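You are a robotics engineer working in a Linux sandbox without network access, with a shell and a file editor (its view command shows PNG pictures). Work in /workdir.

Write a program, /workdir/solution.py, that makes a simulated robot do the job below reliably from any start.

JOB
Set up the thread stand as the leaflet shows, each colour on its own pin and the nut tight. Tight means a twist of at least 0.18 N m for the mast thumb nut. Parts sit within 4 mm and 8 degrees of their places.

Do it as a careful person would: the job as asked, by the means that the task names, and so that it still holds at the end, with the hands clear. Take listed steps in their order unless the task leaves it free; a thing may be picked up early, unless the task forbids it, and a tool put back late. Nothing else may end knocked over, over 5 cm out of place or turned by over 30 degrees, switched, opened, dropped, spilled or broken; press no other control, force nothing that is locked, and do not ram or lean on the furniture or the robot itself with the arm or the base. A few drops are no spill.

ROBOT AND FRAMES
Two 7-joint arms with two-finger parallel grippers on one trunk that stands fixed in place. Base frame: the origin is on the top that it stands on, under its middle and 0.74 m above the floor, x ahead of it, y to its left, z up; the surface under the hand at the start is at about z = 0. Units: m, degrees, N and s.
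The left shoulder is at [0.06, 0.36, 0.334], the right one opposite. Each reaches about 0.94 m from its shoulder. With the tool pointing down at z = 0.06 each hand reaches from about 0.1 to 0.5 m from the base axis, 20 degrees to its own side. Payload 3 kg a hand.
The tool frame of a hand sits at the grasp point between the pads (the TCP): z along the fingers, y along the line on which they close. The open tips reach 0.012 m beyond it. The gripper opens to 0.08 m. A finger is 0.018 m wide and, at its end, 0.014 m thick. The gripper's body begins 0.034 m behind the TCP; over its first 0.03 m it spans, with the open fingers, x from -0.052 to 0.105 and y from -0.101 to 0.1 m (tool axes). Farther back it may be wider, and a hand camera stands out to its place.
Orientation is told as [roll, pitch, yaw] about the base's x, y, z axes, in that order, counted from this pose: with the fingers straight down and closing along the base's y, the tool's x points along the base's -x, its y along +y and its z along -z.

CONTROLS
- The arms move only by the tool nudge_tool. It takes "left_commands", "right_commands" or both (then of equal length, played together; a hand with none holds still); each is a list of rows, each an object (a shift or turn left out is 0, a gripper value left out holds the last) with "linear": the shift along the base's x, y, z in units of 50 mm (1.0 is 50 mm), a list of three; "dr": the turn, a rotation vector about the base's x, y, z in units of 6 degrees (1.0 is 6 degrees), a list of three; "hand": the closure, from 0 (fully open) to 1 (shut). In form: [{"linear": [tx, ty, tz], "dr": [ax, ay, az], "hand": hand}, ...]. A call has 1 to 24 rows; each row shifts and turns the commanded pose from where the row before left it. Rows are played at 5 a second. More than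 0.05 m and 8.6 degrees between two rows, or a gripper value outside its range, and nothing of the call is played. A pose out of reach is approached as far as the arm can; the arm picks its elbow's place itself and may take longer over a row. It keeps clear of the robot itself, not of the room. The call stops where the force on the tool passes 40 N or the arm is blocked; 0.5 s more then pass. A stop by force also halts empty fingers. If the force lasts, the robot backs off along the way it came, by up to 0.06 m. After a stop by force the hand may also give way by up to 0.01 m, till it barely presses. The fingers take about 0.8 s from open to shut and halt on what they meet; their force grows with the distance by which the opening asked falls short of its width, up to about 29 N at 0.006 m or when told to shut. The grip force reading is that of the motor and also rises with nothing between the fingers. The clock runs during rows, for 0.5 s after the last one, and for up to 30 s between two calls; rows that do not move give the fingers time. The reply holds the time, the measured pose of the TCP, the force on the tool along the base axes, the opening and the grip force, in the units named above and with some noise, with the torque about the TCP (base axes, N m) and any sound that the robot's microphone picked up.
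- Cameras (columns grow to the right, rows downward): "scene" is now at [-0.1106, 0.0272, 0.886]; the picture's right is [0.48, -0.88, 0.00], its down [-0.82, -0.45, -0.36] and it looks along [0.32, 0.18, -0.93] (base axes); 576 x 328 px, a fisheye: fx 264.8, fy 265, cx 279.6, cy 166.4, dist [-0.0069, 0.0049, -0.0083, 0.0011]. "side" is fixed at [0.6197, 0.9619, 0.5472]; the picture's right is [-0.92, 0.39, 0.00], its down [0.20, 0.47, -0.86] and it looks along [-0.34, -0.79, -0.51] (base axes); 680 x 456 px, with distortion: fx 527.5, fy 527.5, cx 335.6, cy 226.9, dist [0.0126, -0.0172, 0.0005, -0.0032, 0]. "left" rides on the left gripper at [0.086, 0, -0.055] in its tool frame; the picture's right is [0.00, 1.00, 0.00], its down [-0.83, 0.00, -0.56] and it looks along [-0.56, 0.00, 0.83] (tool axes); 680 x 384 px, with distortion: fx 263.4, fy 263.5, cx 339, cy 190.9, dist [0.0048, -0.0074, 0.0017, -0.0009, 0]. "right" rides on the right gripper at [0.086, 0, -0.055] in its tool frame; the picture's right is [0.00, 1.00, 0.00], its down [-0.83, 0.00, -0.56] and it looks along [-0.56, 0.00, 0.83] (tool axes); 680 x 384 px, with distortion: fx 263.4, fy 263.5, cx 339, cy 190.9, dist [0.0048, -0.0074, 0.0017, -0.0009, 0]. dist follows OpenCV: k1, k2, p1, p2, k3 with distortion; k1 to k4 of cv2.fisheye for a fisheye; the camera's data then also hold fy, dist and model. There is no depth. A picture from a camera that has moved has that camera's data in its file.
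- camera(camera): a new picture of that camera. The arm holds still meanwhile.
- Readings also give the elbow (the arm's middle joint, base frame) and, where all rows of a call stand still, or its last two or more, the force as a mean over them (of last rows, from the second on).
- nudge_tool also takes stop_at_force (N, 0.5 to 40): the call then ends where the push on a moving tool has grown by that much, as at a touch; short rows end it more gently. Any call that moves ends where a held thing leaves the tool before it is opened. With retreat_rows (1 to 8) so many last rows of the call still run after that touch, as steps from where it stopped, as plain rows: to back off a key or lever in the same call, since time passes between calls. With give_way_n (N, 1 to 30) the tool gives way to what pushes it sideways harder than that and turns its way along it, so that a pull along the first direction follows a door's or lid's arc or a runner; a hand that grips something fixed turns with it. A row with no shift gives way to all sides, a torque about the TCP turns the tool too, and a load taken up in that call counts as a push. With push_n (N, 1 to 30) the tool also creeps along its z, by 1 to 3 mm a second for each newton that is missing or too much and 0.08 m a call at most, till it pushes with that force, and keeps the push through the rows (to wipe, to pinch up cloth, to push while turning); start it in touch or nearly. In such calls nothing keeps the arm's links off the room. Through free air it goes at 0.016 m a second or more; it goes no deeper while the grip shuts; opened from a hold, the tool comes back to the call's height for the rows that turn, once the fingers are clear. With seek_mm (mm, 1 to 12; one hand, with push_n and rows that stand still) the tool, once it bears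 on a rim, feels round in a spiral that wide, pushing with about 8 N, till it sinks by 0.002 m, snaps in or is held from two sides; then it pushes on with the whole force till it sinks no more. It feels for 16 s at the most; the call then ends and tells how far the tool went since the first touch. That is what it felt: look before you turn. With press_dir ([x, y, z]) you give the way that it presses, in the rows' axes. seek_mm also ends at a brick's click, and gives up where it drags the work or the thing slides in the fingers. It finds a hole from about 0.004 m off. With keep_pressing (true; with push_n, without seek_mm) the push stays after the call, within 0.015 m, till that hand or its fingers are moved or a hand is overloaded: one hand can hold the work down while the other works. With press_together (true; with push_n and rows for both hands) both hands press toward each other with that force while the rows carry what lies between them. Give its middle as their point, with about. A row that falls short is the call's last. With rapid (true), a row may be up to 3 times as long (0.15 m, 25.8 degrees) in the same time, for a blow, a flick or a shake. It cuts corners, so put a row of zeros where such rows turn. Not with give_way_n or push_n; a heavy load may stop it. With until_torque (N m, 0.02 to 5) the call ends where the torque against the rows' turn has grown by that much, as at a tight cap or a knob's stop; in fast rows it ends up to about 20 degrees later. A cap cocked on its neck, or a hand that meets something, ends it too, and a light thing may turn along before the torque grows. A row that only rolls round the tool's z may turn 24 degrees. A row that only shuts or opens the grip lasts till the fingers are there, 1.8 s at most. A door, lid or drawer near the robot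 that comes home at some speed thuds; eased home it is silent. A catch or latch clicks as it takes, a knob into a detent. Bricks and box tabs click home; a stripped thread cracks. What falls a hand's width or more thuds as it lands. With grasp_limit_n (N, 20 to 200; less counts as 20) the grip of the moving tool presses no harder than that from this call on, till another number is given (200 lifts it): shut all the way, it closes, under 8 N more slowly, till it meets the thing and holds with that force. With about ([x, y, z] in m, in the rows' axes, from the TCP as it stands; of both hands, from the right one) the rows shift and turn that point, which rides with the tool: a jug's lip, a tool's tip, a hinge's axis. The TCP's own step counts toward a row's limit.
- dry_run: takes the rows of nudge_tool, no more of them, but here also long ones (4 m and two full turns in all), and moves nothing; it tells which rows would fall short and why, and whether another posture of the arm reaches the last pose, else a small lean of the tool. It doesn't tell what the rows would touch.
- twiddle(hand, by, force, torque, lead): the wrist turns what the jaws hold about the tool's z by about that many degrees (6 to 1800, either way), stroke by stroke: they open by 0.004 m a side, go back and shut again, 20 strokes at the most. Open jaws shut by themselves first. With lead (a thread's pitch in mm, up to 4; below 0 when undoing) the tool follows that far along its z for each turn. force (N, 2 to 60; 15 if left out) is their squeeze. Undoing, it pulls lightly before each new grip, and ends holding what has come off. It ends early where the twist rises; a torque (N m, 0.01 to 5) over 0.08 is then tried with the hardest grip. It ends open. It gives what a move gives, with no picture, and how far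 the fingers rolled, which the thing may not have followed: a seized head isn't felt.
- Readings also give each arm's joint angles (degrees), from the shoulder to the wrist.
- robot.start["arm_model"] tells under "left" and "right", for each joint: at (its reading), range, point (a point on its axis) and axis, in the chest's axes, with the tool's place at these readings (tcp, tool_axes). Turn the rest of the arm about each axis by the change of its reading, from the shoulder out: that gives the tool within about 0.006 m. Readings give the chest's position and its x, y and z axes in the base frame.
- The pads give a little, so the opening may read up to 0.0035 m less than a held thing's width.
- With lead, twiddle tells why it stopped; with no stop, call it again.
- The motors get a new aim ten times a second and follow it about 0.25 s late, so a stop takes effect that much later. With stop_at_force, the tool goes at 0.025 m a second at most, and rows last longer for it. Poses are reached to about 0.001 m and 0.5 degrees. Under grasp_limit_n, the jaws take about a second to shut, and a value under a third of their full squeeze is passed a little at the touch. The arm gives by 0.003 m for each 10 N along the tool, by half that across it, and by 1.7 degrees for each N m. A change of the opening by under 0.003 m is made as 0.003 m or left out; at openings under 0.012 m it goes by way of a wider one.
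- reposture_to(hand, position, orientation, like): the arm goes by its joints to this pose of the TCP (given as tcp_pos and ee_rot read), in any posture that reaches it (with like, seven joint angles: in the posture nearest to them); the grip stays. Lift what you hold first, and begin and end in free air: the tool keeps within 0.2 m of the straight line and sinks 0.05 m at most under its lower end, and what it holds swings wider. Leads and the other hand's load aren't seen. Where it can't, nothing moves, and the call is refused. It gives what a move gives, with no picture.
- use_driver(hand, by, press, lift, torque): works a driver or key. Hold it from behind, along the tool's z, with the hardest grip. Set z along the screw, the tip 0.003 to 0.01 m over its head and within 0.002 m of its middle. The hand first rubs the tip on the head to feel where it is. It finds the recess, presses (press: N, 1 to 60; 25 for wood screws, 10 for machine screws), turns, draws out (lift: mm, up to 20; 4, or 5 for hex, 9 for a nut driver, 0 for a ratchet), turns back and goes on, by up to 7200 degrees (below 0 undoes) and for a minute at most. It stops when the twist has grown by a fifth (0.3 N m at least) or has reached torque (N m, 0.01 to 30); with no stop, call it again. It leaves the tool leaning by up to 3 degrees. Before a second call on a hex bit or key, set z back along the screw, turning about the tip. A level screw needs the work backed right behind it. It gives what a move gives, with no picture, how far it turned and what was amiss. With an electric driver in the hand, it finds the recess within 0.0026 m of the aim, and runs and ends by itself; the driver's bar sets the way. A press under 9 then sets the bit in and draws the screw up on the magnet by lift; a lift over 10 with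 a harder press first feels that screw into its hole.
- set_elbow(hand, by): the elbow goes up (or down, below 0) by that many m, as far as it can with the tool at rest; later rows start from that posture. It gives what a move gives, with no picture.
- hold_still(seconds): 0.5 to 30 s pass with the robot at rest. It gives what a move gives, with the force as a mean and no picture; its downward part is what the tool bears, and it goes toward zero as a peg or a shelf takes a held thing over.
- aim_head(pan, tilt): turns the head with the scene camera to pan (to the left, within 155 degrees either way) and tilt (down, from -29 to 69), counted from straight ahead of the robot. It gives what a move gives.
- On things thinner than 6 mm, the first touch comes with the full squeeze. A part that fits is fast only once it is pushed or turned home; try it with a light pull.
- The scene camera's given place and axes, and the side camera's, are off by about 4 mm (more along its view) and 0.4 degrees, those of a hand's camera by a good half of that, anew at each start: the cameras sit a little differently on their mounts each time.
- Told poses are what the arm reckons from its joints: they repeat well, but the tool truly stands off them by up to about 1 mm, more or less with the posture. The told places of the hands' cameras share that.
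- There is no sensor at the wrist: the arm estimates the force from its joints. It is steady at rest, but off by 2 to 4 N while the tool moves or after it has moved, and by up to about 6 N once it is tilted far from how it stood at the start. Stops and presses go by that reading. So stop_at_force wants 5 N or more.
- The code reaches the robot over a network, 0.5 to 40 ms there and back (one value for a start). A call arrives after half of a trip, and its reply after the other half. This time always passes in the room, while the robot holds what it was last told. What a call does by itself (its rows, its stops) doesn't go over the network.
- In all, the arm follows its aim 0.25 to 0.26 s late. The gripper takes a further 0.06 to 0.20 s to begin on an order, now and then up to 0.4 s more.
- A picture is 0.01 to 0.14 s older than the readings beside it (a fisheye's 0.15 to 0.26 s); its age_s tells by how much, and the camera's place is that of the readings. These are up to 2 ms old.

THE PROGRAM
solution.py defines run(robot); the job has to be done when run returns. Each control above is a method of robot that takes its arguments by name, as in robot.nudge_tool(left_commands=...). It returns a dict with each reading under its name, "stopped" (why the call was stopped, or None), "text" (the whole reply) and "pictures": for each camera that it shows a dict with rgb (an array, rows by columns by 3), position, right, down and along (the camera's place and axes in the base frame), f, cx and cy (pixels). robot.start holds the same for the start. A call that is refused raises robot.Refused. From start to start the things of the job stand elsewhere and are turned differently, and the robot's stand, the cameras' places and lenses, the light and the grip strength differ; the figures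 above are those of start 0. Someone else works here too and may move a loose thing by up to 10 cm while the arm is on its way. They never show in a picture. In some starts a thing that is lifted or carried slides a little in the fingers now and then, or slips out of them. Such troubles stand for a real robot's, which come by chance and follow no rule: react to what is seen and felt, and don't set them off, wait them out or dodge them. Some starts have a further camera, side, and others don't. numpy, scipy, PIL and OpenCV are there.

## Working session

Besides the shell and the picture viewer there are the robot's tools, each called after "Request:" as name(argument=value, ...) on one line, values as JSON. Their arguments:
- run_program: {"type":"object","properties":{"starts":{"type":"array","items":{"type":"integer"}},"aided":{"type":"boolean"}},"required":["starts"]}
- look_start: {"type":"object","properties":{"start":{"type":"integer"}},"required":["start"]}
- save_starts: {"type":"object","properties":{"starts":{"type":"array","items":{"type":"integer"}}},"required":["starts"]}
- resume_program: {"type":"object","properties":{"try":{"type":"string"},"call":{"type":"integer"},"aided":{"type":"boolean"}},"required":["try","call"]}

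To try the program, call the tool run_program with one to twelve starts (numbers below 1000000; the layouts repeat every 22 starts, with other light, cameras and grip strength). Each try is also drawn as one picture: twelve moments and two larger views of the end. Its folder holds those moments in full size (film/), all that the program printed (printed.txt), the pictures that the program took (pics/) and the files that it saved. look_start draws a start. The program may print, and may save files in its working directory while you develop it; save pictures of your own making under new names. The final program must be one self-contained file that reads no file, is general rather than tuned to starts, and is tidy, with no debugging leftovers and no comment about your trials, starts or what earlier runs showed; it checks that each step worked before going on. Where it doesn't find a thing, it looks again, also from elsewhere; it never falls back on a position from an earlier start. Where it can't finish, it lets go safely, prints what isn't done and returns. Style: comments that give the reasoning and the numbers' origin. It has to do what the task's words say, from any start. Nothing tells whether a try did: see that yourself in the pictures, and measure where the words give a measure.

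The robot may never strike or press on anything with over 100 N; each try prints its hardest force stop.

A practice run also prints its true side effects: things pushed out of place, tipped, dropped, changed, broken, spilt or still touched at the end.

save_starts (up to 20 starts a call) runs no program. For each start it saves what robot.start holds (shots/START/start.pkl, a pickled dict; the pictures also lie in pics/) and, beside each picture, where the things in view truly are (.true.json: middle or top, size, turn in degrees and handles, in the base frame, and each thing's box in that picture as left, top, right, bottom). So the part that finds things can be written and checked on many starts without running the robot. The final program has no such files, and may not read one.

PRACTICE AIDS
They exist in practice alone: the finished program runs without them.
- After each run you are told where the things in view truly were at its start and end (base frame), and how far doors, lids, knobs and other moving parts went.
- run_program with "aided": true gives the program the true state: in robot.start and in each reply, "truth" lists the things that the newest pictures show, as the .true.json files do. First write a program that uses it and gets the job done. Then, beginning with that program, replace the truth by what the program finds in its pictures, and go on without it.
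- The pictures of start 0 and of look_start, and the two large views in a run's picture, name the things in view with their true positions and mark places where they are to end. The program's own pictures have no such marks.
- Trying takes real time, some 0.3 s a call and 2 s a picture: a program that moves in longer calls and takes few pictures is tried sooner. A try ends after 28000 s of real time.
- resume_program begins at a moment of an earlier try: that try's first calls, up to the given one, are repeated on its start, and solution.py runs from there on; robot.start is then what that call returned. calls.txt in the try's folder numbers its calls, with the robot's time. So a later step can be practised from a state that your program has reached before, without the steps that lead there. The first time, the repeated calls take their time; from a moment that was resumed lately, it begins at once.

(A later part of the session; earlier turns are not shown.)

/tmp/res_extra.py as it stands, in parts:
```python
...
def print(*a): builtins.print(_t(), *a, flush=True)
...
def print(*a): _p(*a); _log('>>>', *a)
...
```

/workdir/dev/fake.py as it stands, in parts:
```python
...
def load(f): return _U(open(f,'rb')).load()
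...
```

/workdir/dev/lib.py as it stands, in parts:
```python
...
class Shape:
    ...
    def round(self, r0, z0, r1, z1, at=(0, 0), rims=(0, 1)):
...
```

View /workdir/runs/044_start232/film.png

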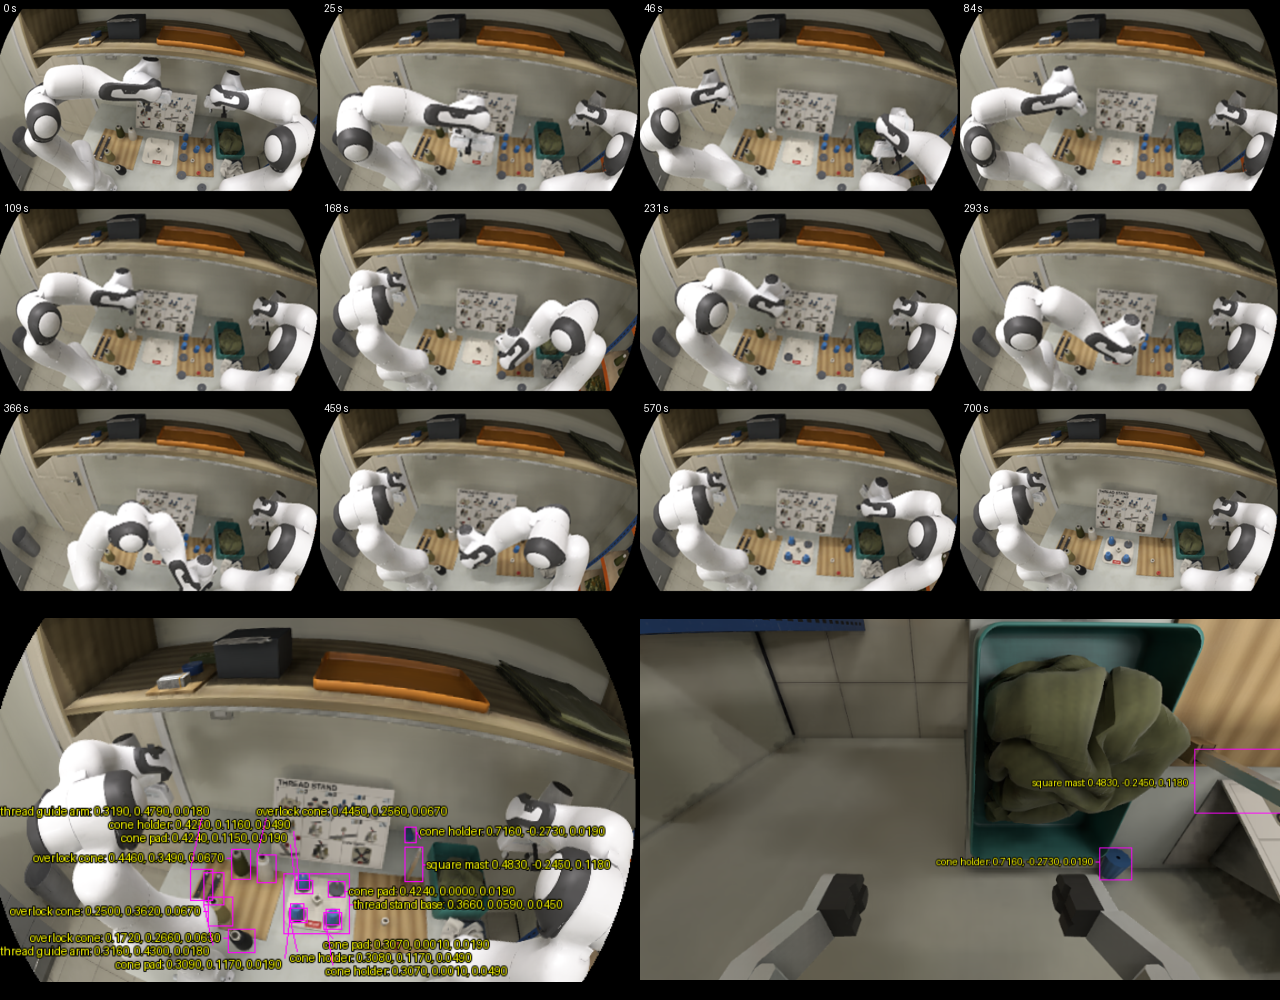

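View /workdir/runs/044_start235/film.png

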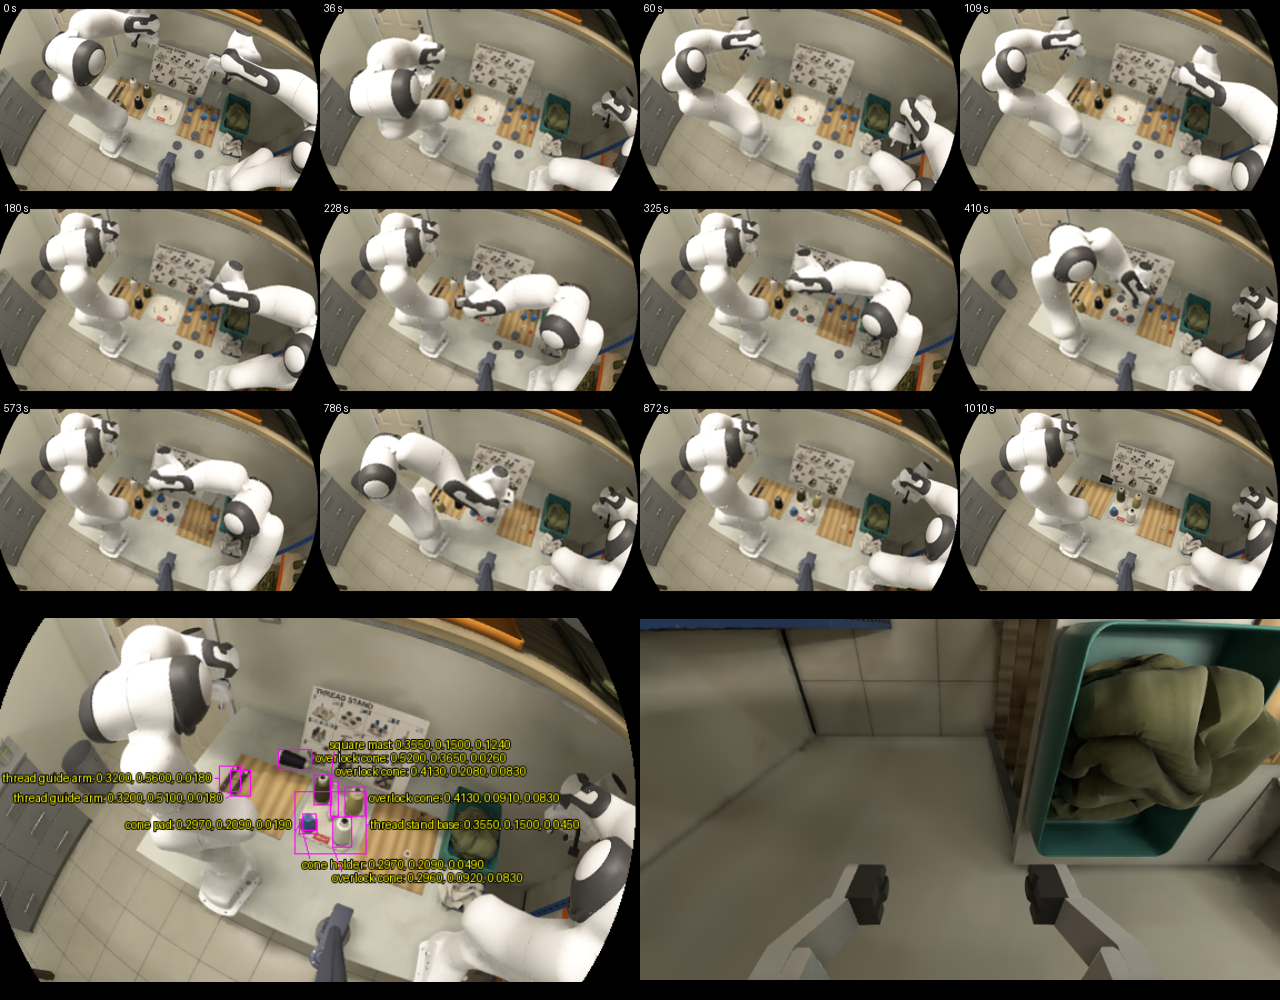

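View /workdir/runs/044_start240/film.png

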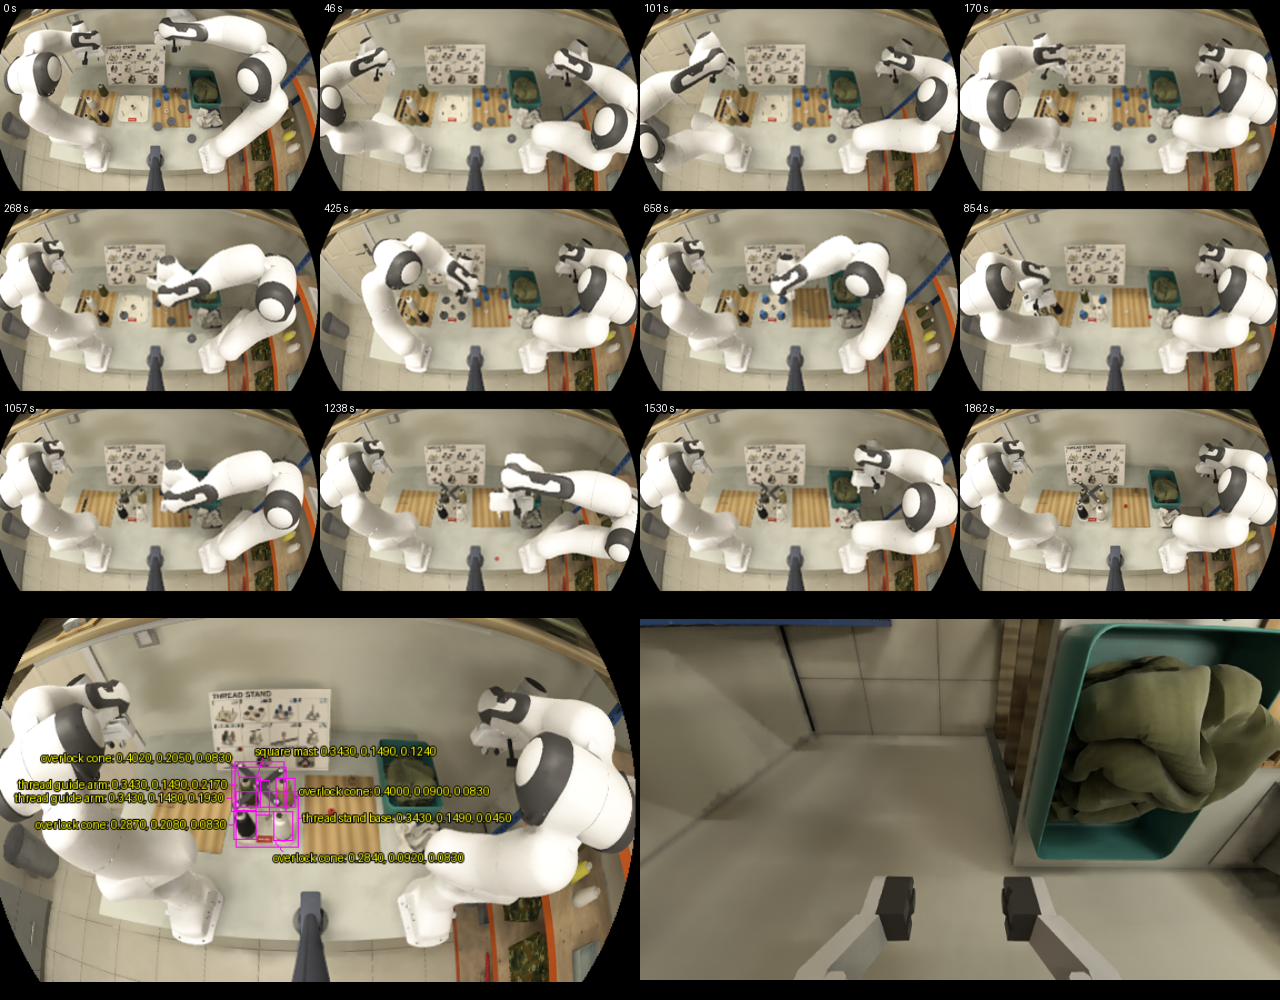

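```bash
cd /workdir; cat runs/044_start240/printed.txt; ls runs/044_start240/pics | grep png | sort -n | tail -75 | tr '\n' ' '; echo; awk '$1>=570' runs/044_start240/calls.txt | awk '{printf "%s:%s:%s ", $1,$2,substr($4,1,4)}' | cut -c1-7000; cat runs/044_start240/pics/$(ls runs/044_start240/pics | grep json | sort -n | tail -1)
```

```text
Once more: things have changed round a cone.
Once more: the nut has slipped out of the fingers.
Once more: the left arm is kept from going there.
Once more: the nut has slipped out of the fingers.
Once more: the nut has slipped out of the fingers.
Once more: no way is found to take a nut.
Once more: things have changed round a nut.
Once more: no way is found to take a nut.
Once more: the hand met something on its way down to a nut.
Once more: things have changed round a nut.
Once more: no way is found to take a nut.
Once more: the hand met something on its way down to a nut.
Once more: things have changed round a nut.
Stopping: the tries are used up.
Not done: nut, tightening the nut.
666_left.png 669_left.png 681_left.png 684_left.png 687_left.png 689_left.png 692_left.png 695_left.png 697_left.png 700_left.png 703_left.png 705_left.png 708_left.png 711_left.png 716_right.png 719_right.png 721_right.png 723_right.png 725_right.png 728_right.png 730_right.png 734_right.png 736_right.png 755_left.png 760_left.png 775_right.png 777_right.png 780_right.png 788_left.png 791_left.png 799_left.png 817_right.png 820_right.png 830_right.png 834_right.png 837_right.png 840_right.png 842_right.png 845_right.png 847_right.png 850_right.png 852_right.png 854_right.png 856_right.png 859_right.png 863_left.png 866_left.png 869_left.png 871_left.png 873_left.png 876_left.png 878_left.png 881_left.png 883_left.png 889_right.png 891_right.png 895_right.png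 904_left.png 908_left.png 917_right.png 919_right.png 922_right.png 928_right.png 942_left.png 946_left.png 956_right.png 958_right.png 961_right.png 970_left.png 974_left.png 987_right.png 991_right.png 1001_right.png 1013_right.png 1016_right.png 
570:1087.8:repo 571:1089.7:repo 572:1092.0:repo 573:1093.3:repo 574:1095.2:repo 575:1095.2:dry_ 576:1095.3:came 577:1100.3:nudg 578:1105.0:nudg 579:1105.0:came 580:1107.7:nudg 581:1109.0:nudg 582:1115.5:nudg 583:1117.8:repo 584:1118.9:repo 585:1120.1:repo 586:1120.1:dry_ 587:1122.7:nudg 588:1122.7:came 589:1126.9:nudg 590:1126.9:came 591:1129.8:nudg 592:1130.9:nudg 593:1132.9:nudg 594:1132.9:came 595:1134.2:nudg 596:1135.3:nudg 597:1135.4:came 598:1137.3:nudg 599:1139.2:nudg 600:1141.1:nudg 601:1142.8:hold 602:1144.2:nudg 603:1146.4:nudg 604:1146.4:came 605:1148.0:nudg 606:1149.2:nudg 607:1150.9:repo 608:1152.4:repo 609:1152.4:dry_ 610:1152.5:came 611:1157.5:nudg 612:1162.2:nudg 613:1162.3:came 614:1164.7:nudg 615:1166.2:nudg 616:1172.6:nudg 617:1173.8:nudg 618:1176.1:repo 619:1177.3:repo 620:1179.0:hold 621:1180.5:nudg 622:1182.1:nudg 623:1185.1:repo 624:1185.1:came 625:1187.3:repo 626:1188.8:repo 627:1188.8:came 628:1191.1:repo 629:1193.2:repo 630:1193.2:came 631:1199.2:repo 632:1199.2:came 633:1200.6:repo 634:1201.9:repo 635:1201.9:came 636:1203.3:repo 637:1204.6:repo 638:1204.6:came 639:1205.9:repo 640:1205.9:came 641:1207.3:repo 642:1208.6:repo 643:1208.6:came 644:1210.0:repo 645:1211.3:repo 646:1211.3:came 647:1212.4:repo 648:1212.5:came 649:1213.8:repo 650:1215.1:repo 651:1215.2:came 652:1216.6:repo 653:1217.9:repo 654:1218.0:came 655:1219.7:repo 656:1222.2:nudg 657:1223.5:repo 658:1224.8:repo 659:1224.8:came 660:1226.1:repo 661:1227.4:repo 662:1227.4:came 663:1229.0:repo 664:1229.0:came 665:1230.3:repo 666:1230.3:came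 667:1231.9:repo 668:1232.0:came 669:1233.3:repo 670:1234.6:repo 671:1234.6:came 672:1235.8:repo 673:1235.8:came 674:1237.2:repo 675:1238.5:repo 676:1238.5:came 677:1240.1:repo 678:1240.2:came 679:1264.6:repo 680:1266.8:repo 681:1268.3:repo 682:1270.1:nudg 683:1272.4:repo 684:1273.8:repo 685:1275.3:repo 686:1276.7:repo 687:1279.1:repo 688:1281.2:repo 689:1282.6:nudg 690:1284.0:repo 691:1295.5:repo 692:1295.5:dry_ 693:1295.6:came 694:1300.6:nudg 695:1305.5:nudg 696:1306.7:nudg 697:1306.7:came 698:1309.4:nudg 699:1311.0:nudg 700:1317.7:nudg 701:1319.5:repo 702:1320.7:repo 703:1322.5:hold 704:1324.0:nudg 705:1325.8:repo 706:1327.3:repo 707:1330.1:repo 708:1332.0:repo 709:1334.2:repo 710:1335.5:repo 711:1336.8:repo 712:1336.8:came 713:1338.2:repo 714:1338.2:came 715:1339.8:repo 716:1341.3:repo 717:1341.3:came 718:1346.9:repo 719:1349.2:repo 720:1351.6:repo 721:1353.2:repo 722:1355.3:repo 723:1356.7:repo 724:1356.8:dry_ 725:1356.8:came 726:1362.6:nudg 727:1367.1:nudg 728:1367.1:came 729:1370.3:nudg 730:1371.7:nudg 731:1378.5:nudg 732:1380.8:repo 733:1382.3:repo 734:1382.4:dry_ 735:1382.4:came 736:1387.4:nudg 737:1392.3:nudg 738:1393.5:nudg 739:1396.2:nudg 740:1397.6:nudg 741:1399.7:nudg 742:1402.1:nudg 743:1403.7:repo 744:1405.8:repo 745:1407.5:repo 746:1409.3:repo 747:1412.2:repo 748:1413.7:nudg 749:1415.2:repo 750:1417.3:repo 751:1418.8:repo 752:1418.8:dry_ 753:1418.8:came 754:1423.8:nudg 755:1428.2:nudg 756:1428.2:came 757:1431.2:nudg 758:1432.8:nudg 759:1439.2:nudg 760:1440.5:nudg 761:1442.0:repo 762:1443.8:hold 763:1445.3:nudg 764:1447.1:nudg 765:1449.3:repo 766:1449.3:came 767:1450.7:repo 768:1452.8:repo 769:1452.9:came 770:1455.0:repo 771:1457.0:repo 772:1457.1:came 773:1461.6:repo 774:1463.0:repo 775:1463.0:came 776:1464.6:repo 777:1464.6:came 778:1465.8:repo 779:1467.0:repo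 780:1467.0:came 781:1468.4:repo 782:1468.5:came 783:1470.4:repo 784:1471.6:repo 785:1471.7:came 786:1473.2:repo 787:1473.3:came 788:1474.5:repo 789:1474.6:came 790:1476.7:repo 791:1476.8:came 792:1478.0:repo 793:1479.2:repo 794:1479.2:came 795:1481.0:repo 796:1482.5:nudg 797:1483.8:repo 798:1483.8:came 799:1485.1:repo 800:1486.3:repo 801:1486.4:came 802:1487.8:repo 803:1489.8:repo 804:1489.8:came 805:1491.2:repo 806:1491.3:came 807:1493.7:repo 808:1493.7:came 809:1495.0:repo 810:1496.2:repo 811:1496.2:came 812:1497.3:repo 813:1497.3:came 814:1499.3:repo 815:1500.5:repo 816:1500.6:came 817:1502.2:repo 818:1502.2:came 819:1520.7:repo 820:1522.1:repo 821:1523.6:repo 822:1525.1:repo 823:1526.5:repo 824:1526.5:came 825:1527.8:repo 826:1527.8:came 827:1529.1:repo 828:1530.3:repo 829:1530.3:came 830:1537.5:repo 831:1539.2:nudg 832:1541.5:repo 833:1542.8:repo 834:1544.2:repo 835:1545.7:repo 836:1547.1:repo 837:1547.2:dry_ 838:1547.2:came 839:1552.2:nudg 840:1557.1:nudg 841:1558.3:nudg 842:1558.3:came 843:1573.5:nudg 844:1574.7:repo 845:1575.9:repo 846:1577.5:repo 847:1579.3:repo 848:1581.6:repo 849:1583.1:repo 850:1585.2:repo 851:1585.2:came 852:1586.4:repo 853:1586.4:came 854:1587.8:repo 855:1589.1:repo 856:1589.2:came 857:1596.4:nudg 858:1597.9:repo 859:1599.5:repo 860:1601.0:repo 861:1601.0:dry_ 862:1601.1:came 863:1606.0:nudg 864:1610.8:nudg 865:1642.6:nudg 866:1644.1:repo 867:1645.7:repo 868:1647.3:repo 869:1649.0:repo 870:1651.4:repo 871:1652.9:repo 872:1654.4:repo 873:1656.7:repo 874:1656.8:dry_ 875:1656.8:came 876:1662.5:nudg 877:1667.5:nudg 878:1668.6:nudg 879:1668.7:came 880:1675.7:nudg 881:1677.2:repo 882:1679.4:repo 883:1680.7:repo 884:1682.2:repo 885:1683.7:repo 886:1685.5:nudg 887:1686.8:repo 888:1688.1:repo 889:1688.2:came 890:1689.3:repo 891:1689.3:came 892:1690.7:repo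 893:1691.9:repo 894:1692.0:came 895:1723.6:repo 896:1726.6:repo 897:1728.0:repo 898:1729.5:repo 899:1731.6:repo 900:1733.3:repo 901:1733.4:dry_ 902:1733.4:came 903:1738.4:nudg 904:1743.4:nudg 905:1744.5:nudg 906:1744.5:came 907:1746.3:nudg 908:1778.2:nudg 909:1779.6:repo 910:1780.9:repo 911:1782.5:repo 912:1784.8:repo 913:1786.4:repo 914:1788.0:nudg 915:1789.5:repo 916:1790.9:repo 917:1792.4:repo 918:1792.5:dry_ 919:1792.5:came 920:1797.5:nudg 921:1802.4:nudg 922:1804.2:nudg 923:1804.2:came 924:1807.0:nudg 925:1808.6:nudg 926:1815.8:nudg 927:1817.0:nudg 928:1818.7:repo 929:1820.1:repo 930:1821.5:repo 931:1821.6:dry_ 932:1821.6:came 933:1826.6:nudg 934:1831.6:nudg 935:1832.9:nudg 936:1835.3:nudg 937:1837.1:hold 938:1838.4:nudg 939:1840.6:nudg 940:1842.7:nudg 941:1844.3:repo 942:1845.7:repo 943:1845.8:dry_ 944:1845.8:came 945:1850.8:nudg 946:1855.2:nudg 947:1855.2:came 948:1857.3:nudg 949:1858.7:repo 950:1860.9:repo 951:1862.3:repo 
{"position": [0.2851, -0.1107, 0.1046], "right": [-0.498, 0.8672, -0.0022], "down": [0.7184, 0.4139, 0.5591], "along": [0.4858, 0.2769, -0.829], "f": 263.4, "cx": 339.0, "cy": 190.9, "fy": 263.5, "dist": [0.0048, -0.0074, 0.0017, -0.0009, 0], "model": "radial", "age_s": 0.025}
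```

```bash
cd /workdir/dev; sed -n 140,185p src/2_shapes.py; cat src/4_search.py; cat src/6_room.py
```

```text
BASE, MAST, ARM = draw_base(), draw_mast(), draw_arm()
PAD = Shape('pad', 'dark').round(29, 0, 29, 10).ring(3.8, 10).ring(3.8, 0).paint((20, 10), (20, 0))
HOLDER = (Shape('holder', 'blue').round(20.9, 0, 15, 50).ring(3.1, 50).ring(3.1, 0)
          .paint((9, 50), (18, 25), (12, 0)))
CONE = (Shape('cone', 'pale').round(27.8, 0, 26.4, 11, rims=(0,)).round(30.8, 11, 22.5, 99)
        .round(22.5, 99, 14.5, 104, rims=(1,)).round(14.5, 104, 13, 118, rims=(1,))
        .ring(10, 118).paint((11.5, 118), (13.8, 111)))
SPACER = (Shape('spacer', 'pale').round(12, 0, 12, 18).ring(7.4, 18).ring(7.4, 0)
          .paint((9.7, 18), (12, 9), (9.7, 0)))
NUT = (Shape('nut', 'red').round(7.8, 0, 7.8, 6, rims=(0,)).round(12.8, 6, 12.8, 16.8, rims=(0,))
       .ring(11.6, 17.3).ring(3.1, 17.3).ring(3.1, 0).paint((8, 17.3), (12.5, 11), (10, 6)))
# The wooden socket in which the mast is kept; it is fixed to the workplace.
RACK = Shape("mast's rest", None).block(13.5, 13.5, 0, 30)
BIN = Shape('bin', None).block(155, 99, 0, 80)


class Part:
    def __init__(self, shape, frame):
        self.shape, self.pose = shape, frame
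        self.score = 0.0  # how well the last pictures bore it out
        self.tints = []  # a cone's thread, as each picture showed it

    @property
    def middle(self):
        return self.pose[:3, 3] + self.pose[:3, 2] * self.shape.height / 2

    def solids(self):
        return placed(self.shape.solids, self.pose)


def solids_of(parts):
    return np.concatenate([NO_SOLIDS] + [part.solids() for part in parts])


def finger_solids(gap):
    """In the tool's frame: 14 mm thick at the tips, 26 mm at the palm; 1 mm is added round them."""
    finger = box([-0.011, gap / 2 - MM, -0.06], [0.011, 0.1, 0.013])
    finger[6] = np.array([0, 1, 0.26, -gap / 2 - 0.0185]) / np.hypot(1, 0.26)
    return np.array([finger, finger * [1, -1, 1, 1]])


# -------------------------------------------------------------------- search

TILE = 0.09  # the table is searched in squares; a part looks much the same within one
TABLE = (0.02, 0.62, -0.72, 0.78)  # x and y ranges in which the arms can get at a part
BOARD_TOP, SLAT_TOP = 8 * MM, 15 * MM  # most parts are laid out on two boards, the guide arms on slats
SAG = MM  # the arms reckon everything about this much too high
# How far a fit may shift and turn a part.
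RESTING = [0.02, 0.02, 0.005, 8 * DEG, 8 * DEG, 10 * DEG]
STANDING = [0.02, 0.02, 0.5 * MM, 0.1 * DEG, 0.1 * DEG, 10 * DEG]
LEVEL = [0.02, 0.02, MM, 0.3 * DEG, 0.3 * DEG, 10 * DEG]
SQUARE = [0.02, 0.02, 0.5 * MM, 0.1 * DEG, 0.1 * DEG, 0.1 * DEG]
FOUND, SURE = 0.52, 0.65  # a part's support is 0.6 to 0.95; clutter reaches 0.3, rarely 0.5
# The tilts, in degrees, of a part that has fallen over (tipped by its taper; the nut may also rest on
# the rims of collar and knob), and of one that leans on something.
FALLEN = {HOLDER: (97, 180), CONE: (95, 180), MAST: (90,), SPACER: (90,), NUT: (90, 55, 180)}
LEANING = {PAD: (15, 30, 45), HOLDER: (25, 55, 75, 115), CONE: (20, 60, 80, 110), SPACER: (30, 60),
           MAST: (20, 50, 65, 80, 100, 115), ARM: (8, 18, 30, 45, 60), NUT: (30, 120, 150)}


def resting_poses(shape, tilts):
    """The part at these tilts and facing every way, on z = 0 and with its colour over the origin."""
    step = {BASE: 4, ARM: 3, MAST: 3, CONE: 10}.get(shape, 15)  # degrees, for a miss of 3 mm at its ends
    ways = []
    for angle in tilts:
        span = 360 if angle % 180 or shape is BASE else 180 if shape is ARM else 1
        ways += [about_z(yaw * DEG) @ about_y(angle * DEG) for yaw in range(0, span, step)]
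    middle = shape.spots.mean(axis=0) if shape is BASE else UP * shape.height / 2
    return [pose([*-(axes @ middle)[:2], -(shape.bulk @ axes[2]).min()], axes) for axes in ways]


def candidates(shape, ways, view, area, world):
    """The best places of each tile by the coarse search in one view, as (score, pose)."""
    found, eye = [], view.pose[:3, 3]
    layers = view.search_layers()
    for x in np.arange(area[0] + TILE / 2, area[1] + TILE / 2, TILE):
        for y in np.arange(area[2] + TILE / 2, area[3] + TILE / 2, TILE):
            low = {BASE: 0, ARM: 12 * MM}.get(shape, 5 * MM)  # near enough to the table, the boards and the plate
            for level in [low] + [level for level in world.levels([x, y], TILE / 2) if level > 0.02]:
                corners = np.r_[Shape.corners(TILE / 2, TILE / 2, level, (x, y)), [[x, y, level]]]
                pixels = view.pixels(carry(inverse(view.pose), corners))
                if (not view.inside(pixels).any() or np.hypot(x - eye[0], y - eye[1]) > 1.4 * (eye[2] - level)
                        or inside(corners, world.fixtures).all()):
                    continue
                if shape.colour in ('red', 'blue'):  # rare colours: most tiles can be passed over
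                    near, far = np.clip([pixels.min(axis=0) - 30, pixels.max(axis=0) + 30], 0, 9999).astype(int)
                    if layers[BINS + COLOURS.index(shape.colour), near[1]:far[1], near[0]:far[0]].max(initial=0) < 0.5:
                        continue
                best = []
                for way in ways:
                    part = Part(shape, shifted(way, [x, y, level]))
                    shifts, scores = slide(view, part, TILE / 2, 3 * MM)
                    for _ in range(2):
                        peak = scores.argmax()
                        best.append((scores[peak], part.pose, shifts[peak]))
                        scores[abs(shifts - shifts[peak]).max(axis=1) < 0.022] = 0
                best.sort(key=lambda entry: -entry[0])
                found += [(score, shifted(frame, shift)) for score, frame, shift in best[:4]]
    return sorted(found, key=lambda entry: -entry[0])


def overlap(part, solids):
    """Whether a good share of the part would lie inside these solids."""
    core = 0.7 * part.shape.bulk + 0.3 * UP * part.shape.height / 2
    return part.shape is not BASE and inside(carry(part.pose, core), solids).mean() > 0.15


def lowest(part):
    return carry(part.pose, part.shape.bulk)[:, 2].min()


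def levelled(frame):
    axis = frame[:3, 2] * np.sign(frame[2, 2])
    return pose(frame[:3, 3], turn(np.cross(axis, UP) / np.sinc(angle_between(axis, UP) / np.pi)) @ frame[:3, :3])


def best_fit(part, views, others, trials, reaches=(4, 3, 2, 2), slack=1.0, enough=2.0):
    """Fit from each (start pose, spread, bonus) and keep the best; returns its support. A middling
    fit may have caught a neighbouring edge, so it is enough only after more starts have been tried."""
    best = None
    for index, (start, spread, bonus) in enumerate(trials):
        part.pose = start
        fit(part, views, others, spread, reaches)
        score, shown = support(part, views, others, slack)
        if best is None or score + bonus > best[0]:
            best = score + bonus, part.pose, score, shown
        if best[2] > max(enough, 0.92 - 0.025 * index):
            break
    _, part.pose, part.score, shown = best
    return part.score, shown


def on_level(part, level, eye):
    """The part's pose, moved along the line of sight till it rests on that level."""
    sight = part.middle - eye
    return shifted(part.pose, sight / sight[2] * (level - lowest(part)))


def settle(part, views, others, world):
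    """Fit a part that rests somewhere. A picture tells little about its distance, and a flat part's
    rims are easily mixed up into a false tilt; so it is preferred as standing level on a floor."""
    trials, eye = [(part.pose, RESTING, 0)], views[0].pose[:3, 3]
    levels = [level for level in world.levels(part.middle) if abs(level - lowest(part)) < 0.012]
    if part.shape is BASE:
        trials = [(part.pose, LEVEL, 0)]
    elif part.shape is MAST and part.pose[0, 0] + part.pose[2, 2] > 1.95:  # its rest holds it square to the table
        trials = [(pose([part.pose[0, 3] + ahead, part.pose[1, 3], BOARD_TOP + SAG]), SQUARE, 0) for ahead in (0, 3 * MM, -3 * MM)]
    elif abs(part.pose[2, 2]) > np.cos(25 * DEG):
        favour = max(0.08, 2.4 * MM / part.shape.radius)  # the smaller it is, the less its tilt shows
        ends = [levelled(part.pose)]
        if part.shape is NUT:  # from straight above, it looks much the same on its head
            ends.append(ends[0] @ pose(UP * NUT.height, about_y(np.pi)))
        trials += [(on_level(Part(part.shape, end), level, eye), STANDING,
                    favour + 0.08 * min(0, end[2, 2]) - abs(level - lowest(part)) / 0.2) for end in ends for level in levels]
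    else:
        trials += [(on_level(part, level, eye), RESTING, 0) for level in levels if abs(level - lowest(part)) > 3 * MM]
    return best_fit(part, views, others, trials, (6, 4, 3, 2), slack=1.5 if part.shape is BASE else 1)


def search(shape, count, views, others, world, area=TABLE, tilts=(0,)):
    """Up to count parts of a shape that are not among the others, best first."""
    ways, found, tried = resting_poses(shape, tilts), [], {view.camera: [] for view in views}
    taken = np.r_[world.fixtures, solids_of(others)]
    least = FOUND if world.rest else 0.8 * FOUND  # base and mast are sought before the cameras are well calibrated
    for view in views:
        budget = 2 * count + 2 + 2 * len(tilts)
        own = [view] + [other for other in views if other.camera is view.camera and other is not view]  # the arms differ by 2 mm
        for score, frame in candidates(shape, ways, view, area, world):
            part = Part(shape, frame)
            if budget == 0 or score < 0.08:
                break
            if (overlap(part, np.r_[taken, solids_of([known for known in found if known.score > SURE])])
                    or any(distance(frame, old) < 5 * MM and abs(frame - old).max() < 0.05 for old in tried[view.camera])):
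                continue
            budget -= 1
            tried[view.camera].append(frame)
            fit(part, [view], others, LEVEL, reaches=(6, 4, 3) if shape is BASE else (3,))
            score, shown = settle(part, own, others, world)
            rests = any(-7 * MM < lowest(part) - level < 0.02 for level in world.levels(part.middle, 0.05))
            if (score > least and shown > min(1.15, 0.5 * len(own)) and rests and not overlap(part, taken)
                    and angle_between(part.pose[:3, 2], frame[:3, 2]) < 25 * DEG):
                found.append(part)
        found = distinct(found)
        if sum(part.score > SURE for part in found) >= count:
            break
    return found[:count]


def distinct(parts):
    """The parts, best first, without those that stand where a better one does."""
    kept = []
    for part in sorted(parts, key=lambda part: -part.score):
        if not any(np.linalg.norm(part.middle - known.middle) < 0.018 or overlap(part, known.solids()) for known in kept):
            kept.append(part)
    return kept
# ----------------------------------------------------------------- workplace

FAR = 3.0
TABLE_TOP = box([-FAR, -FAR, -1], [FAR, FAR, 0])
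# Until the mast has been found, all of this space counts as taken: up to the mast's top on the
# table, the leaflet and the wall behind it, the shelf and lamp overhead, and the racking on the right.
UNSEEN = np.array([box([0.2, -FAR, 0], [FAR, FAR, 0.23]), box([0, -FAR, 0], [FAR, FAR, 0.13]),
                   box([0.6, -FAR, 0], [FAR, FAR, 0.26]), box([0.7, -FAR, 0], [FAR, FAR, FAR]),
                   box([0.275, -FAR, 0.71], [FAR, FAR, FAR]), box([0.275, 0.44, 0.645], [FAR, FAR, FAR]),
                   box([0.3, -FAR, 0.672], [FAR, FAR, FAR]), box([-FAR, -FAR, 0], [0.37, -0.66, FAR])])
# The workplace's furniture, measured from the foot of the mast's rest, which is built into it.
BOARD = (-0.275, 0.033, -0.078, 0.17)
FURNITURE = np.array([
    box([-0.121, -0.30, 0], [0.18, -0.099, 0.082]),  # the bin of cloths, with its round corner
    box([-0.141, -0.30, 0], [0, -0.119, 0.082]),
    frustum(0.021, 0, 0.021, 0.082, (-0.121, -0.119)),
    box([-0.284, -0.305, 0], [-0.14, -0.147, 0.029]),  # the dish with the pressing cloth
    placed(box([-0.003, 0.08, -0.1], [0.3, 0.53, 0.325]), pose([0.06, 0, 0], about_y(30 * DEG))),  # the leaflet
    box([0.25, -FAR, 0], [FAR, FAR, FAR]),  # the wall
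    box([-0.13, -0.18, 0.672], [-0.04, 0.79, FAR]),  # the lamp under the shelf
    box([-0.16, -FAR, 0.71], [FAR, FAR, FAR]),  # the shelf, and the brackets at its ends
    box([-0.16, 0.90, 0.645], [FAR, 0.95, FAR]), box([-0.16, -0.65, 0.645], [FAR, -0.60, FAR])])
LIGHT = slice(0, 4)  # of these, the bin and the dish stand loose
# The cloths heap over the rims of bin and dish. They are soft, but they blind a camera.
CLOTHS = np.array([box([-0.13, -0.29, 0], [0.17, -0.11, 0.16]), box([-0.275, -0.29, 0], [-0.15, -0.122, 0.05])])

# Anything loose may have been moved since it was last seen, so the hands cross above all of it.
LOOSE_TOP = BOARD_TOP + CONE.height
LOOSE = box([-FAR, -FAR, -1], [FAR, FAR, LOOSE_TOP])
SNUG, ROOMY = 2.5 * MM, 20 * MM  # the least room for the hand: going straight up or down, and across
# About how near the controller lets the balls come: to their own arm's trunk, to the other arm's
# trunk, to the rest of that arm, and to the robot's body.
MARGINS = (32 * MM, 10 * MM, 35 * MM, 28 * MM)
WRIST_BERTH = 0.25  # and it keeps a wrist's centre this far from the other shoulder's


def room_left(points, solids, radii=0.0, most=0.05):
    """For each set of points (n, m, 3), its distance from the solids, up to the most that matters."""
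    result = np.full(len(points), most)
    for index, cloud in enumerate(points):
        middle = (cloud.min(axis=0) + cloud.max(axis=0)) / 2
        size = np.sqrt(((cloud - middle) ** 2).sum(axis=1).max()) + np.max(radii) + most
        near = solids[plane_distances(middle[None], solids)[0].max(axis=1) < size]
        if len(near):
            planes = near.swapaxes(0, 1).reshape(-1, 4).astype(np.float32)
            gaps = (planes[:, :3] @ cloud.T.astype(np.float32) + planes[:, 3:]).reshape(SIDES + 2, len(near), -1)
            result[index] = min(most, (gaps.max(axis=0).min(axis=0) - radii).min())
    return result


def ball_gaps(balls, radii, others, other_radii):
    apart = np.linalg.norm(balls[:, :, None] - others[:, None], axis=-1)
    return (apart - radii[:, None] - other_radii).min(axis=(1, 2))


class World:
    """What stands where, and what room that leaves the arms."""

    def __init__(self, start):
        chest = pose(start['chest position'], np.array(start['chest axes']).T)
        self.arms = {hand: Arm(start['arm_model'][hand], chest) for hand in HANDS}
        self.parts, self.rest, self.screens, self.lost = [], None, [], {}
        self.fixtures, self.floors, self.cloths = NO_SOLIDS, TABLE_TOP[None], NO_SOLIDS
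        self.margins, self.brush = np.array(MARGINS), 0.0
        # The robot's still parts: the post of its head, which leans back, and the arms' feet.
        post = pose([-0.03, 0, 0.05], about_y(-9 * DEG))
        self.body = [frustum(0.05, 0, 0.05, 0.09, (-0.03, 0)), placed(frustum(0.025, 0, 0.025, 0.95), post),
                     box([-0.16, -0.07, 0.03], [-0.03, 0.07, 0.09]), box([-0.25, -0.08, 0.82], [-0.06, 0.08, 1])]
        for arm in self.arms.values():
            foot = pose([*arm.shoulder[:2], 0])
            self.body += [placed(frustum(0.078, 0, 0.06, 0.14), foot),
                          placed(box([-0.155, -0.095, 0], [-0.02, 0.095, 0.07]), foot)]
        self.body = np.array(self.body)

    def furnish(self, mast):
        foot = pose([*mast.pose[:2, 3], 0])
        self.rest = Part(RACK, shifted(foot, UP * BOARD_TOP))
        self.screens = [self.rest, Part(BIN, shifted(foot, [0.02, -0.2, 0]))]
        racking = box([-FAR, -FAR, 0], [foot[0, 3] - 0.12, min(-0.66, foot[1, 3] - 0.30), FAR])
        self.fixtures = np.r_[placed(FURNITURE, foot), self.rest.solids(), [racking]]
        board = box([BOARD[0], BOARD[2], -1], [BOARD[1], BOARD[3], BOARD_TOP])
        self.floors, self.cloths = np.array([TABLE_TOP, placed(board, foot)]), placed(CLOTHS, foot)

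    def forget(self, part):
        self.parts.remove(part)
        self.lost[part.shape] = part

    def obstacles(self, without=None):
        solids = np.r_[self.fixtures if self.rest else UNSEEN, solids_of([part for part in self.parts if part is not without])]
        mast = self.lost.get(MAST)
        if mast and mast.pose[2, 3] < 0.06 and tilt(mast.pose) < 20 * DEG:  # it may still stand thereabouts
            solids = np.r_[solids, [frustum(0.1, 0, 0.1, mast.pose[2, 3] + MAST.height, mast.pose[:2, 3])]]
        solids[LIGHT, :, 3] += self.brush * (abs(solids[LIGHT, :, 2]) < 0.5)
        return solids

    def levels(self, point, reach=0.015):
        """The heights on which a loose part may rest, within reach of a point."""
        spots = np.r_[Shape.corners(reach, reach, 4 * MM, point[:2]), [[*point[:2], 4 * MM]]]
        plate = solids_of([part for part in self.parts if part.shape is BASE])
        on_plate, on_board, levels = inside(spots, plate), inside(spots, self.floors[1:]), set()
        if on_plate.any():
            tops = [part.pose[2, 3] + part.shape.height for part in self.parts
                    if part.shape is not MAST and part.pose[2, 3] > 0.012 and inside(part.pose[None, :3, 3] * [1, 1, 0], plate)]
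            levels |= {PLATE_TOP * MM} | {np.mean([top for top in tops if abs(top - other) < 5 * MM]) - SAG for other in tops}
        if on_board.any():
            levels.add(BOARD_TOP)
        if not (on_plate | on_board).all():  # the left board isn't mapped; it begins beyond the base
            levels |= {0} if self.rest and point[1] < self.rest.pose[1, 3] + 0.36 else {0, BOARD_TOP, SLAT_TOP}
        return np.array(sorted(levels)) + SAG

    def self_room(self, hand, postures, idle):
        """The room to spare to each part of the robot; idle is the other arm's posture."""
        balls, others = self.arms[hand].balls(postures), self.arms[other_hand(hand)].balls(idle[None])
        off_shoulder = np.linalg.norm(balls[:, WRIST_CENTRE] - self.arms[other_hand(hand)].shoulder, axis=1) - WRIST_BERTH
        return np.array([ball_gaps(balls[:, WRIST], RADII[WRIST], balls[:, TRUNK], RADII[TRUNK]),
                         np.minimum(ball_gaps(balls[:, MOVING], RADII[MOVING], others[:, TRUNK], RADII[TRUNK]), off_shoulder),
                         ball_gaps(balls[:, MOVING], RADII[MOVING], others[:, TRUNK.stop:], RADII[TRUNK.stop:]),
                         room_left(balls[:, LINKS.start:], self.body, RADII[LINKS.start:], 0.08)]) - self.margins[:, None]

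    def shun(self, hand, postures, idle):
        """The controller has kept the arm from these postures: widen the margin that is tightest there."""
        rooms = self.self_room(hand, postures, idle).min(axis=1)
        if rooms.min() < 0.03:
            self.margins[rooms.argmin()] += max(0, rooms.min()) + 3 * MM


def other_hand(hand):
    return HANDS[hand == 'left']


# --------------------------------------------------------------------- paths

STEP = 0.03  # a row's length in free air, for 0.15 m/s
# The most that each joint turns in one move by the joints: over so little, the robot goes straight.
STRIDE = np.radians([30, 30, 30, 30, 45, 45, 90])


def leg(start, end, step=STEP):
    swing = np.linalg.norm(turn_of(end[:3, :3] @ start[:3, :3].T))
    count = int(np.ceil(max(distance(start, end) / step, swing / (7.5 * DEG), 1)))
    return np.array([between(start, end, share) for share in np.arange(1, count + 1) / count])


def strides(start, end, share=1.0):
    count = int(np.ceil(abs((end - start) / STRIDE).max() / share + 1e-6))
    return np.linspace(start, end, count + 1)[1:]


def at_height(frame, z):
    return shifted(frame, UP * (z - frame[2, 3]))


# A pose that the tool might take. It comes down to it along slant, whose z is 1.
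Option = namedtuple('Option', 'cost tool slant')


def station(option, cloud, level):
    """The pose on the way to an option at which the cloud is clear of the level and of all that might be loose."""
    rise = max(level, LOOSE_TOP) + ROOMY + 2 * MM - carry(option.tool, cloud)[:, 2].min()
    return shifted(option.tool, option.slant * max(0, rise))


class Planner:
    """Plans for one hand while the other arm stands still."""

    def __init__(self, world, hand, idle, without=None):
        self.world, self.hand, self.idle = world, hand, idle
        self.arm, self.solids = world.arms[hand], world.obstacles(without)

    def room(self, postures, leeway=0.0):
        """The room to spare round the links, with some leeway toward the robot's own parts."""
        outer = room_left(self.arm.balls(postures)[:, LINKS], np.r_[self.solids, self.world.floors], RADII[LINKS])
        return np.minimum(outer - 5 * MM, self.world.self_room(self.hand, postures, self.idle).min(axis=0) + leeway)

    def stances(self, options, cloud, level, enough=40):
        """The ways to hold one of the options, coming down to it from its station.

        Each is (cost, the option's index, the posture at the station); the cheapest come first.
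        """
        if not options:
            return []
        tools = np.array([option.tool for option in options])
        tops = np.array([station(option, cloud, level) for option in options])
        postures, which = self.arm.postures_for(tools)
        costs, found = np.array([option.cost for option in options])[which] + self.arm.strain(postures), []
        for batch in np.array_split(np.argsort(costs), len(costs) // 50 + 1):
            room = np.ones(len(batch))
            for share in (0, 0.25, 0.5, 0.75, 1):
                if len(batch):
                    goals = (tools + share * (tops - tools))[which[batch]]
                    postures[batch], reached = self.arm.solve(postures[batch], goals, rounds=3 if share else 0)
                    room = np.minimum(room, self.room(postures[batch], leeway=2.5 * self.world.brush * (1 - share)))
                    batch, room = batch[reached & (room > 0)], room[reached & (room > 0)]
            found += zip(costs[batch] + 2 * ramp(room, 0.02, 0), which[batch], postures[batch])
            if len(found) >= enough:
                break
        return sorted(found, key=lambda stance: stance[0])

    def way_out(self, posture, tool, cloud):
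        """The posture and pose straight above these where the hand has room to cross, or the most it can get."""
        least = min(0.0, self.room(posture[None])[0] - 2 * MM)
        snug = min(SNUG, room_left(carry(tool[None], cloud), self.solids)[0] - MM)
        best = self.lacking_room(posture[None], cloud).sum(), posture, tool
        while best[0] < 0 and tool[2, 3] < 0.45:
            tool = shifted(tool, UP * 0.015)
            after, reached = self.arm.solve(posture[None], tool, rounds=6, to_spare=0)
            if (not reached[0] or abs(after - posture).max() > 25 * DEG or self.room(after)[0] < least
                    or room_left(carry(tool[None], cloud), self.solids)[0] < snug):
                break
            posture, room = after[0], self.lacking_room(after, cloud).sum()
            if room > best[0] + MM or room == 0:
                best = room, posture, tool
        return best[1:]

    def lacking_room(self, postures, cloud):
        """For each posture, the room that is lacking (as 0 or less) round the links, round the hand,
        and over what might be loose. The fingers have to point below the level."""
        tools = self.arm.tools(postures)
        points = carry(tools, cloud[::3])
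        rooms = np.c_[self.room(postures), room_left(points, self.solids) - ROOMY, points[..., 2].min(axis=1) - LOOSE_TOP - ROOMY]
        return np.where(tools[:, 2, 2, None] < -0.2, np.minimum(rooms, 0), -1)

    def route(self, start, goal, cloud, straight=True):
        """Postures a stride apart that lead to the goal, or None. The straight way is tried first, if
        at all, and then ways over postures that are scattered about it, ever more widely."""
        ends = np.array([start, goal])
        lacking = self.lacking_room(ends, cloud)
        spacing = 0.04 if lacking[:, 1].any() else 0.1  # of a stride: the hand can't pass through a thing unnoticed

        def free(postures):  # an end that lacks room may be left, as long as that room grows
            nearness = ramp(cdist(postures / STRIDE, ends / STRIDE), 1.5, 0)
            return (self.lacking_room(postures, cloud) >= ((lacking - 2 * MM) * nearness[..., None]).min(axis=1)).all(axis=1)

        chance = np.random.default_rng()
        for spread in (0, 0.5, 1.0, 1.5)[not straight:]:
            nodes = start + chance.random((250 if spread else 0, 1)) * (goal - start)
            nodes = np.clip(nodes + spread * STRIDE * chance.normal(size=nodes.shape), *self.arm.limits + [[0.1], [-0.1]])
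            nodes = np.r_[ends, nodes[free(nodes)]] if spread else ends
            lengths, checked = cdist(nodes / STRIDE, nodes / STRIDE) ** 1.5 + 1, set()
            for _ in range(60):
                before = dijkstra(lengths, indices=1, return_predecessors=True)[1]
                if before[0] < 0:
                    break
                hops = [(0, before[0])]
                while hops[-1][1] != 1:
                    hops.append((hops[-1][1], before[hops[-1][1]]))
                for a, b in set(hops) - checked:
                    checked.add((a, b))
                    if not free(strides(nodes[a], nodes[b], spacing)).all():
                        lengths[a, b] = lengths[b, a] = 0
                if all(lengths[hop] for hop in hops):
                    return np.concatenate([strides(nodes[a], nodes[b]) for a, b in hops])
        return None
```

```bash
cd /workdir; python3 - <<'EOF'
import glob, cv2, numpy as np, json
d='runs/044_start240/pics/'
names=['889_right','895_right','904_left','908_left','917_right','922_right','928_right','942_left','946_left','956_right','970_left','974_left','987_right','991_right','1001_right','1013_right','1016_right','830_right','820_right','817_right']
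tiles=[]
for n in names:
    im=cv2.imread(d+n+'.png'); j=json.load(open(d+n+'.json'))
    red=(im[...,2].astype(int)>1.9*im[...,1])&(im[...,2]>60)
    k,lab,st,c=cv2.connectedComponentsWithStats(red.astype(np.uint8))
    best=None
    for i in range(1,k):
        ray=np.array(j['along'])+np.array(j['right'])*(c[i][0]-339)/263.4+np.array(j['down'])*(c[i][1]-191)/263.5
        p=np.array(j['position'])+ray*(0.018-j['position'][2])/ray[2]
        if st[i,4]>25 and p[1]<0.05 and p[0]<0.5 and (best is None or st[i,4]>best[0]): best=(st[i,4],c[i],p)
    cc=best[1] if best else np.array([340,192]); r=max(28,1.6*np.sqrt(best[0])) if best else 190
    sc=160/r
    A=np.array([[sc,0,160-sc*cc[0]],[0,sc,160-sc*cc[1]]])
    t=cv2.warpAffine(im,A,(320,320),flags=cv2.INTER_CUBIC)
    cv2.putText(t,n,(5,18),cv2.FONT_HERSHEY_SIMPLEX,0.6,(0,255,255),1)
    tiles.append(t); print(n,np.round(j['position'],3),np.round(j['along'],2),np.round(best[2],3) if best else None)
cv2.imwrite('/tmp/m.png',np.vstack([np.hstack(tiles[i:i+5]) for i in range(0,20,5)]))
EOF
```

```text
889_right [ 0.26  -0.274  0.33 ] [ 0.01  0.   -1.  ] [ 0.161 -0.543  0.018]
895_right [ 0.289 -0.395  0.349] [ 0.  0. -1.] [ 0.177 -0.609  0.018]
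904_left [ 0.224 -0.183  0.185] [ 0.28 -0.76 -0.58] [-0.15  -1.251  0.018]
908_left [ 0.225 -0.182  0.064] [ 0.28 -0.76 -0.58] [ 0.251 -0.257  0.018]
917_right [ 0.26  -0.276  0.329] [ 0.01  0.   -1.  ] [ 0.162 -0.543  0.018]
922_right [ 0.29  -0.396  0.349] [ 0.  0. -1.] [ 0.178 -0.609  0.018]
928_right [ 0.263 -0.298  0.262] [ 0.03 -0.18 -0.98] [ 0.113 -0.516  0.018]
942_left [ 0.219 -0.161  0.185] [ 0.29 -0.76 -0.58] [-0.115 -1.27   0.018]
946_left [ 0.223 -0.175  0.065] [ 0.29 -0.76 -0.58] [ 0.251 -0.257  0.018]
956_right [ 0.26  -0.276  0.329] [ 0. -0. -1.] [ 0.16  -0.543  0.018]
970_left [ 0.274 -0.323  0.25 ] [-0.04  0.14 -0.99] [ 0.102 -0.493  0.018]
974_left [ 0.274 -0.324  0.128] [-0.04  0.14 -0.99] [ 0.261 -0.274  0.018]
987_right [ 0.253 -0.234  0.262] [ 0.03 -0.19 -0.98] [ 0.15  -0.482  0.018]
991_right [ 0.261 -0.282  0.141] [ 0.04 -0.19 -0.98] [ 0.142 -0.426  0.018]
1001_right [ 0.35  -0.053  0.264] [-0.11  0.14 -0.98] [ 0.378 -0.089  0.018]
1013_right [ 0.286 -0.108  0.214] [ 0.49  0.28 -0.83] [ 0.361 -0.067  0.018]
1016_right [ 0.285 -0.111  0.105] [ 0.49  0.28 -0.83] [ 0.361 -0.066  0.018]
830_right [ 0.356 -0.029  0.329] [ 0. -0. -1.] [ 0.264 -0.269  0.018]
820_right [ 0.304 -0.132  0.104] [ 0.36  0.43 -0.83] [ 0.361 -0.061  0.018]
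817_right [ 0.304 -0.132  0.214] [ 0.36  0.43 -0.83] [ 0.361 -0.063  0.018]
```

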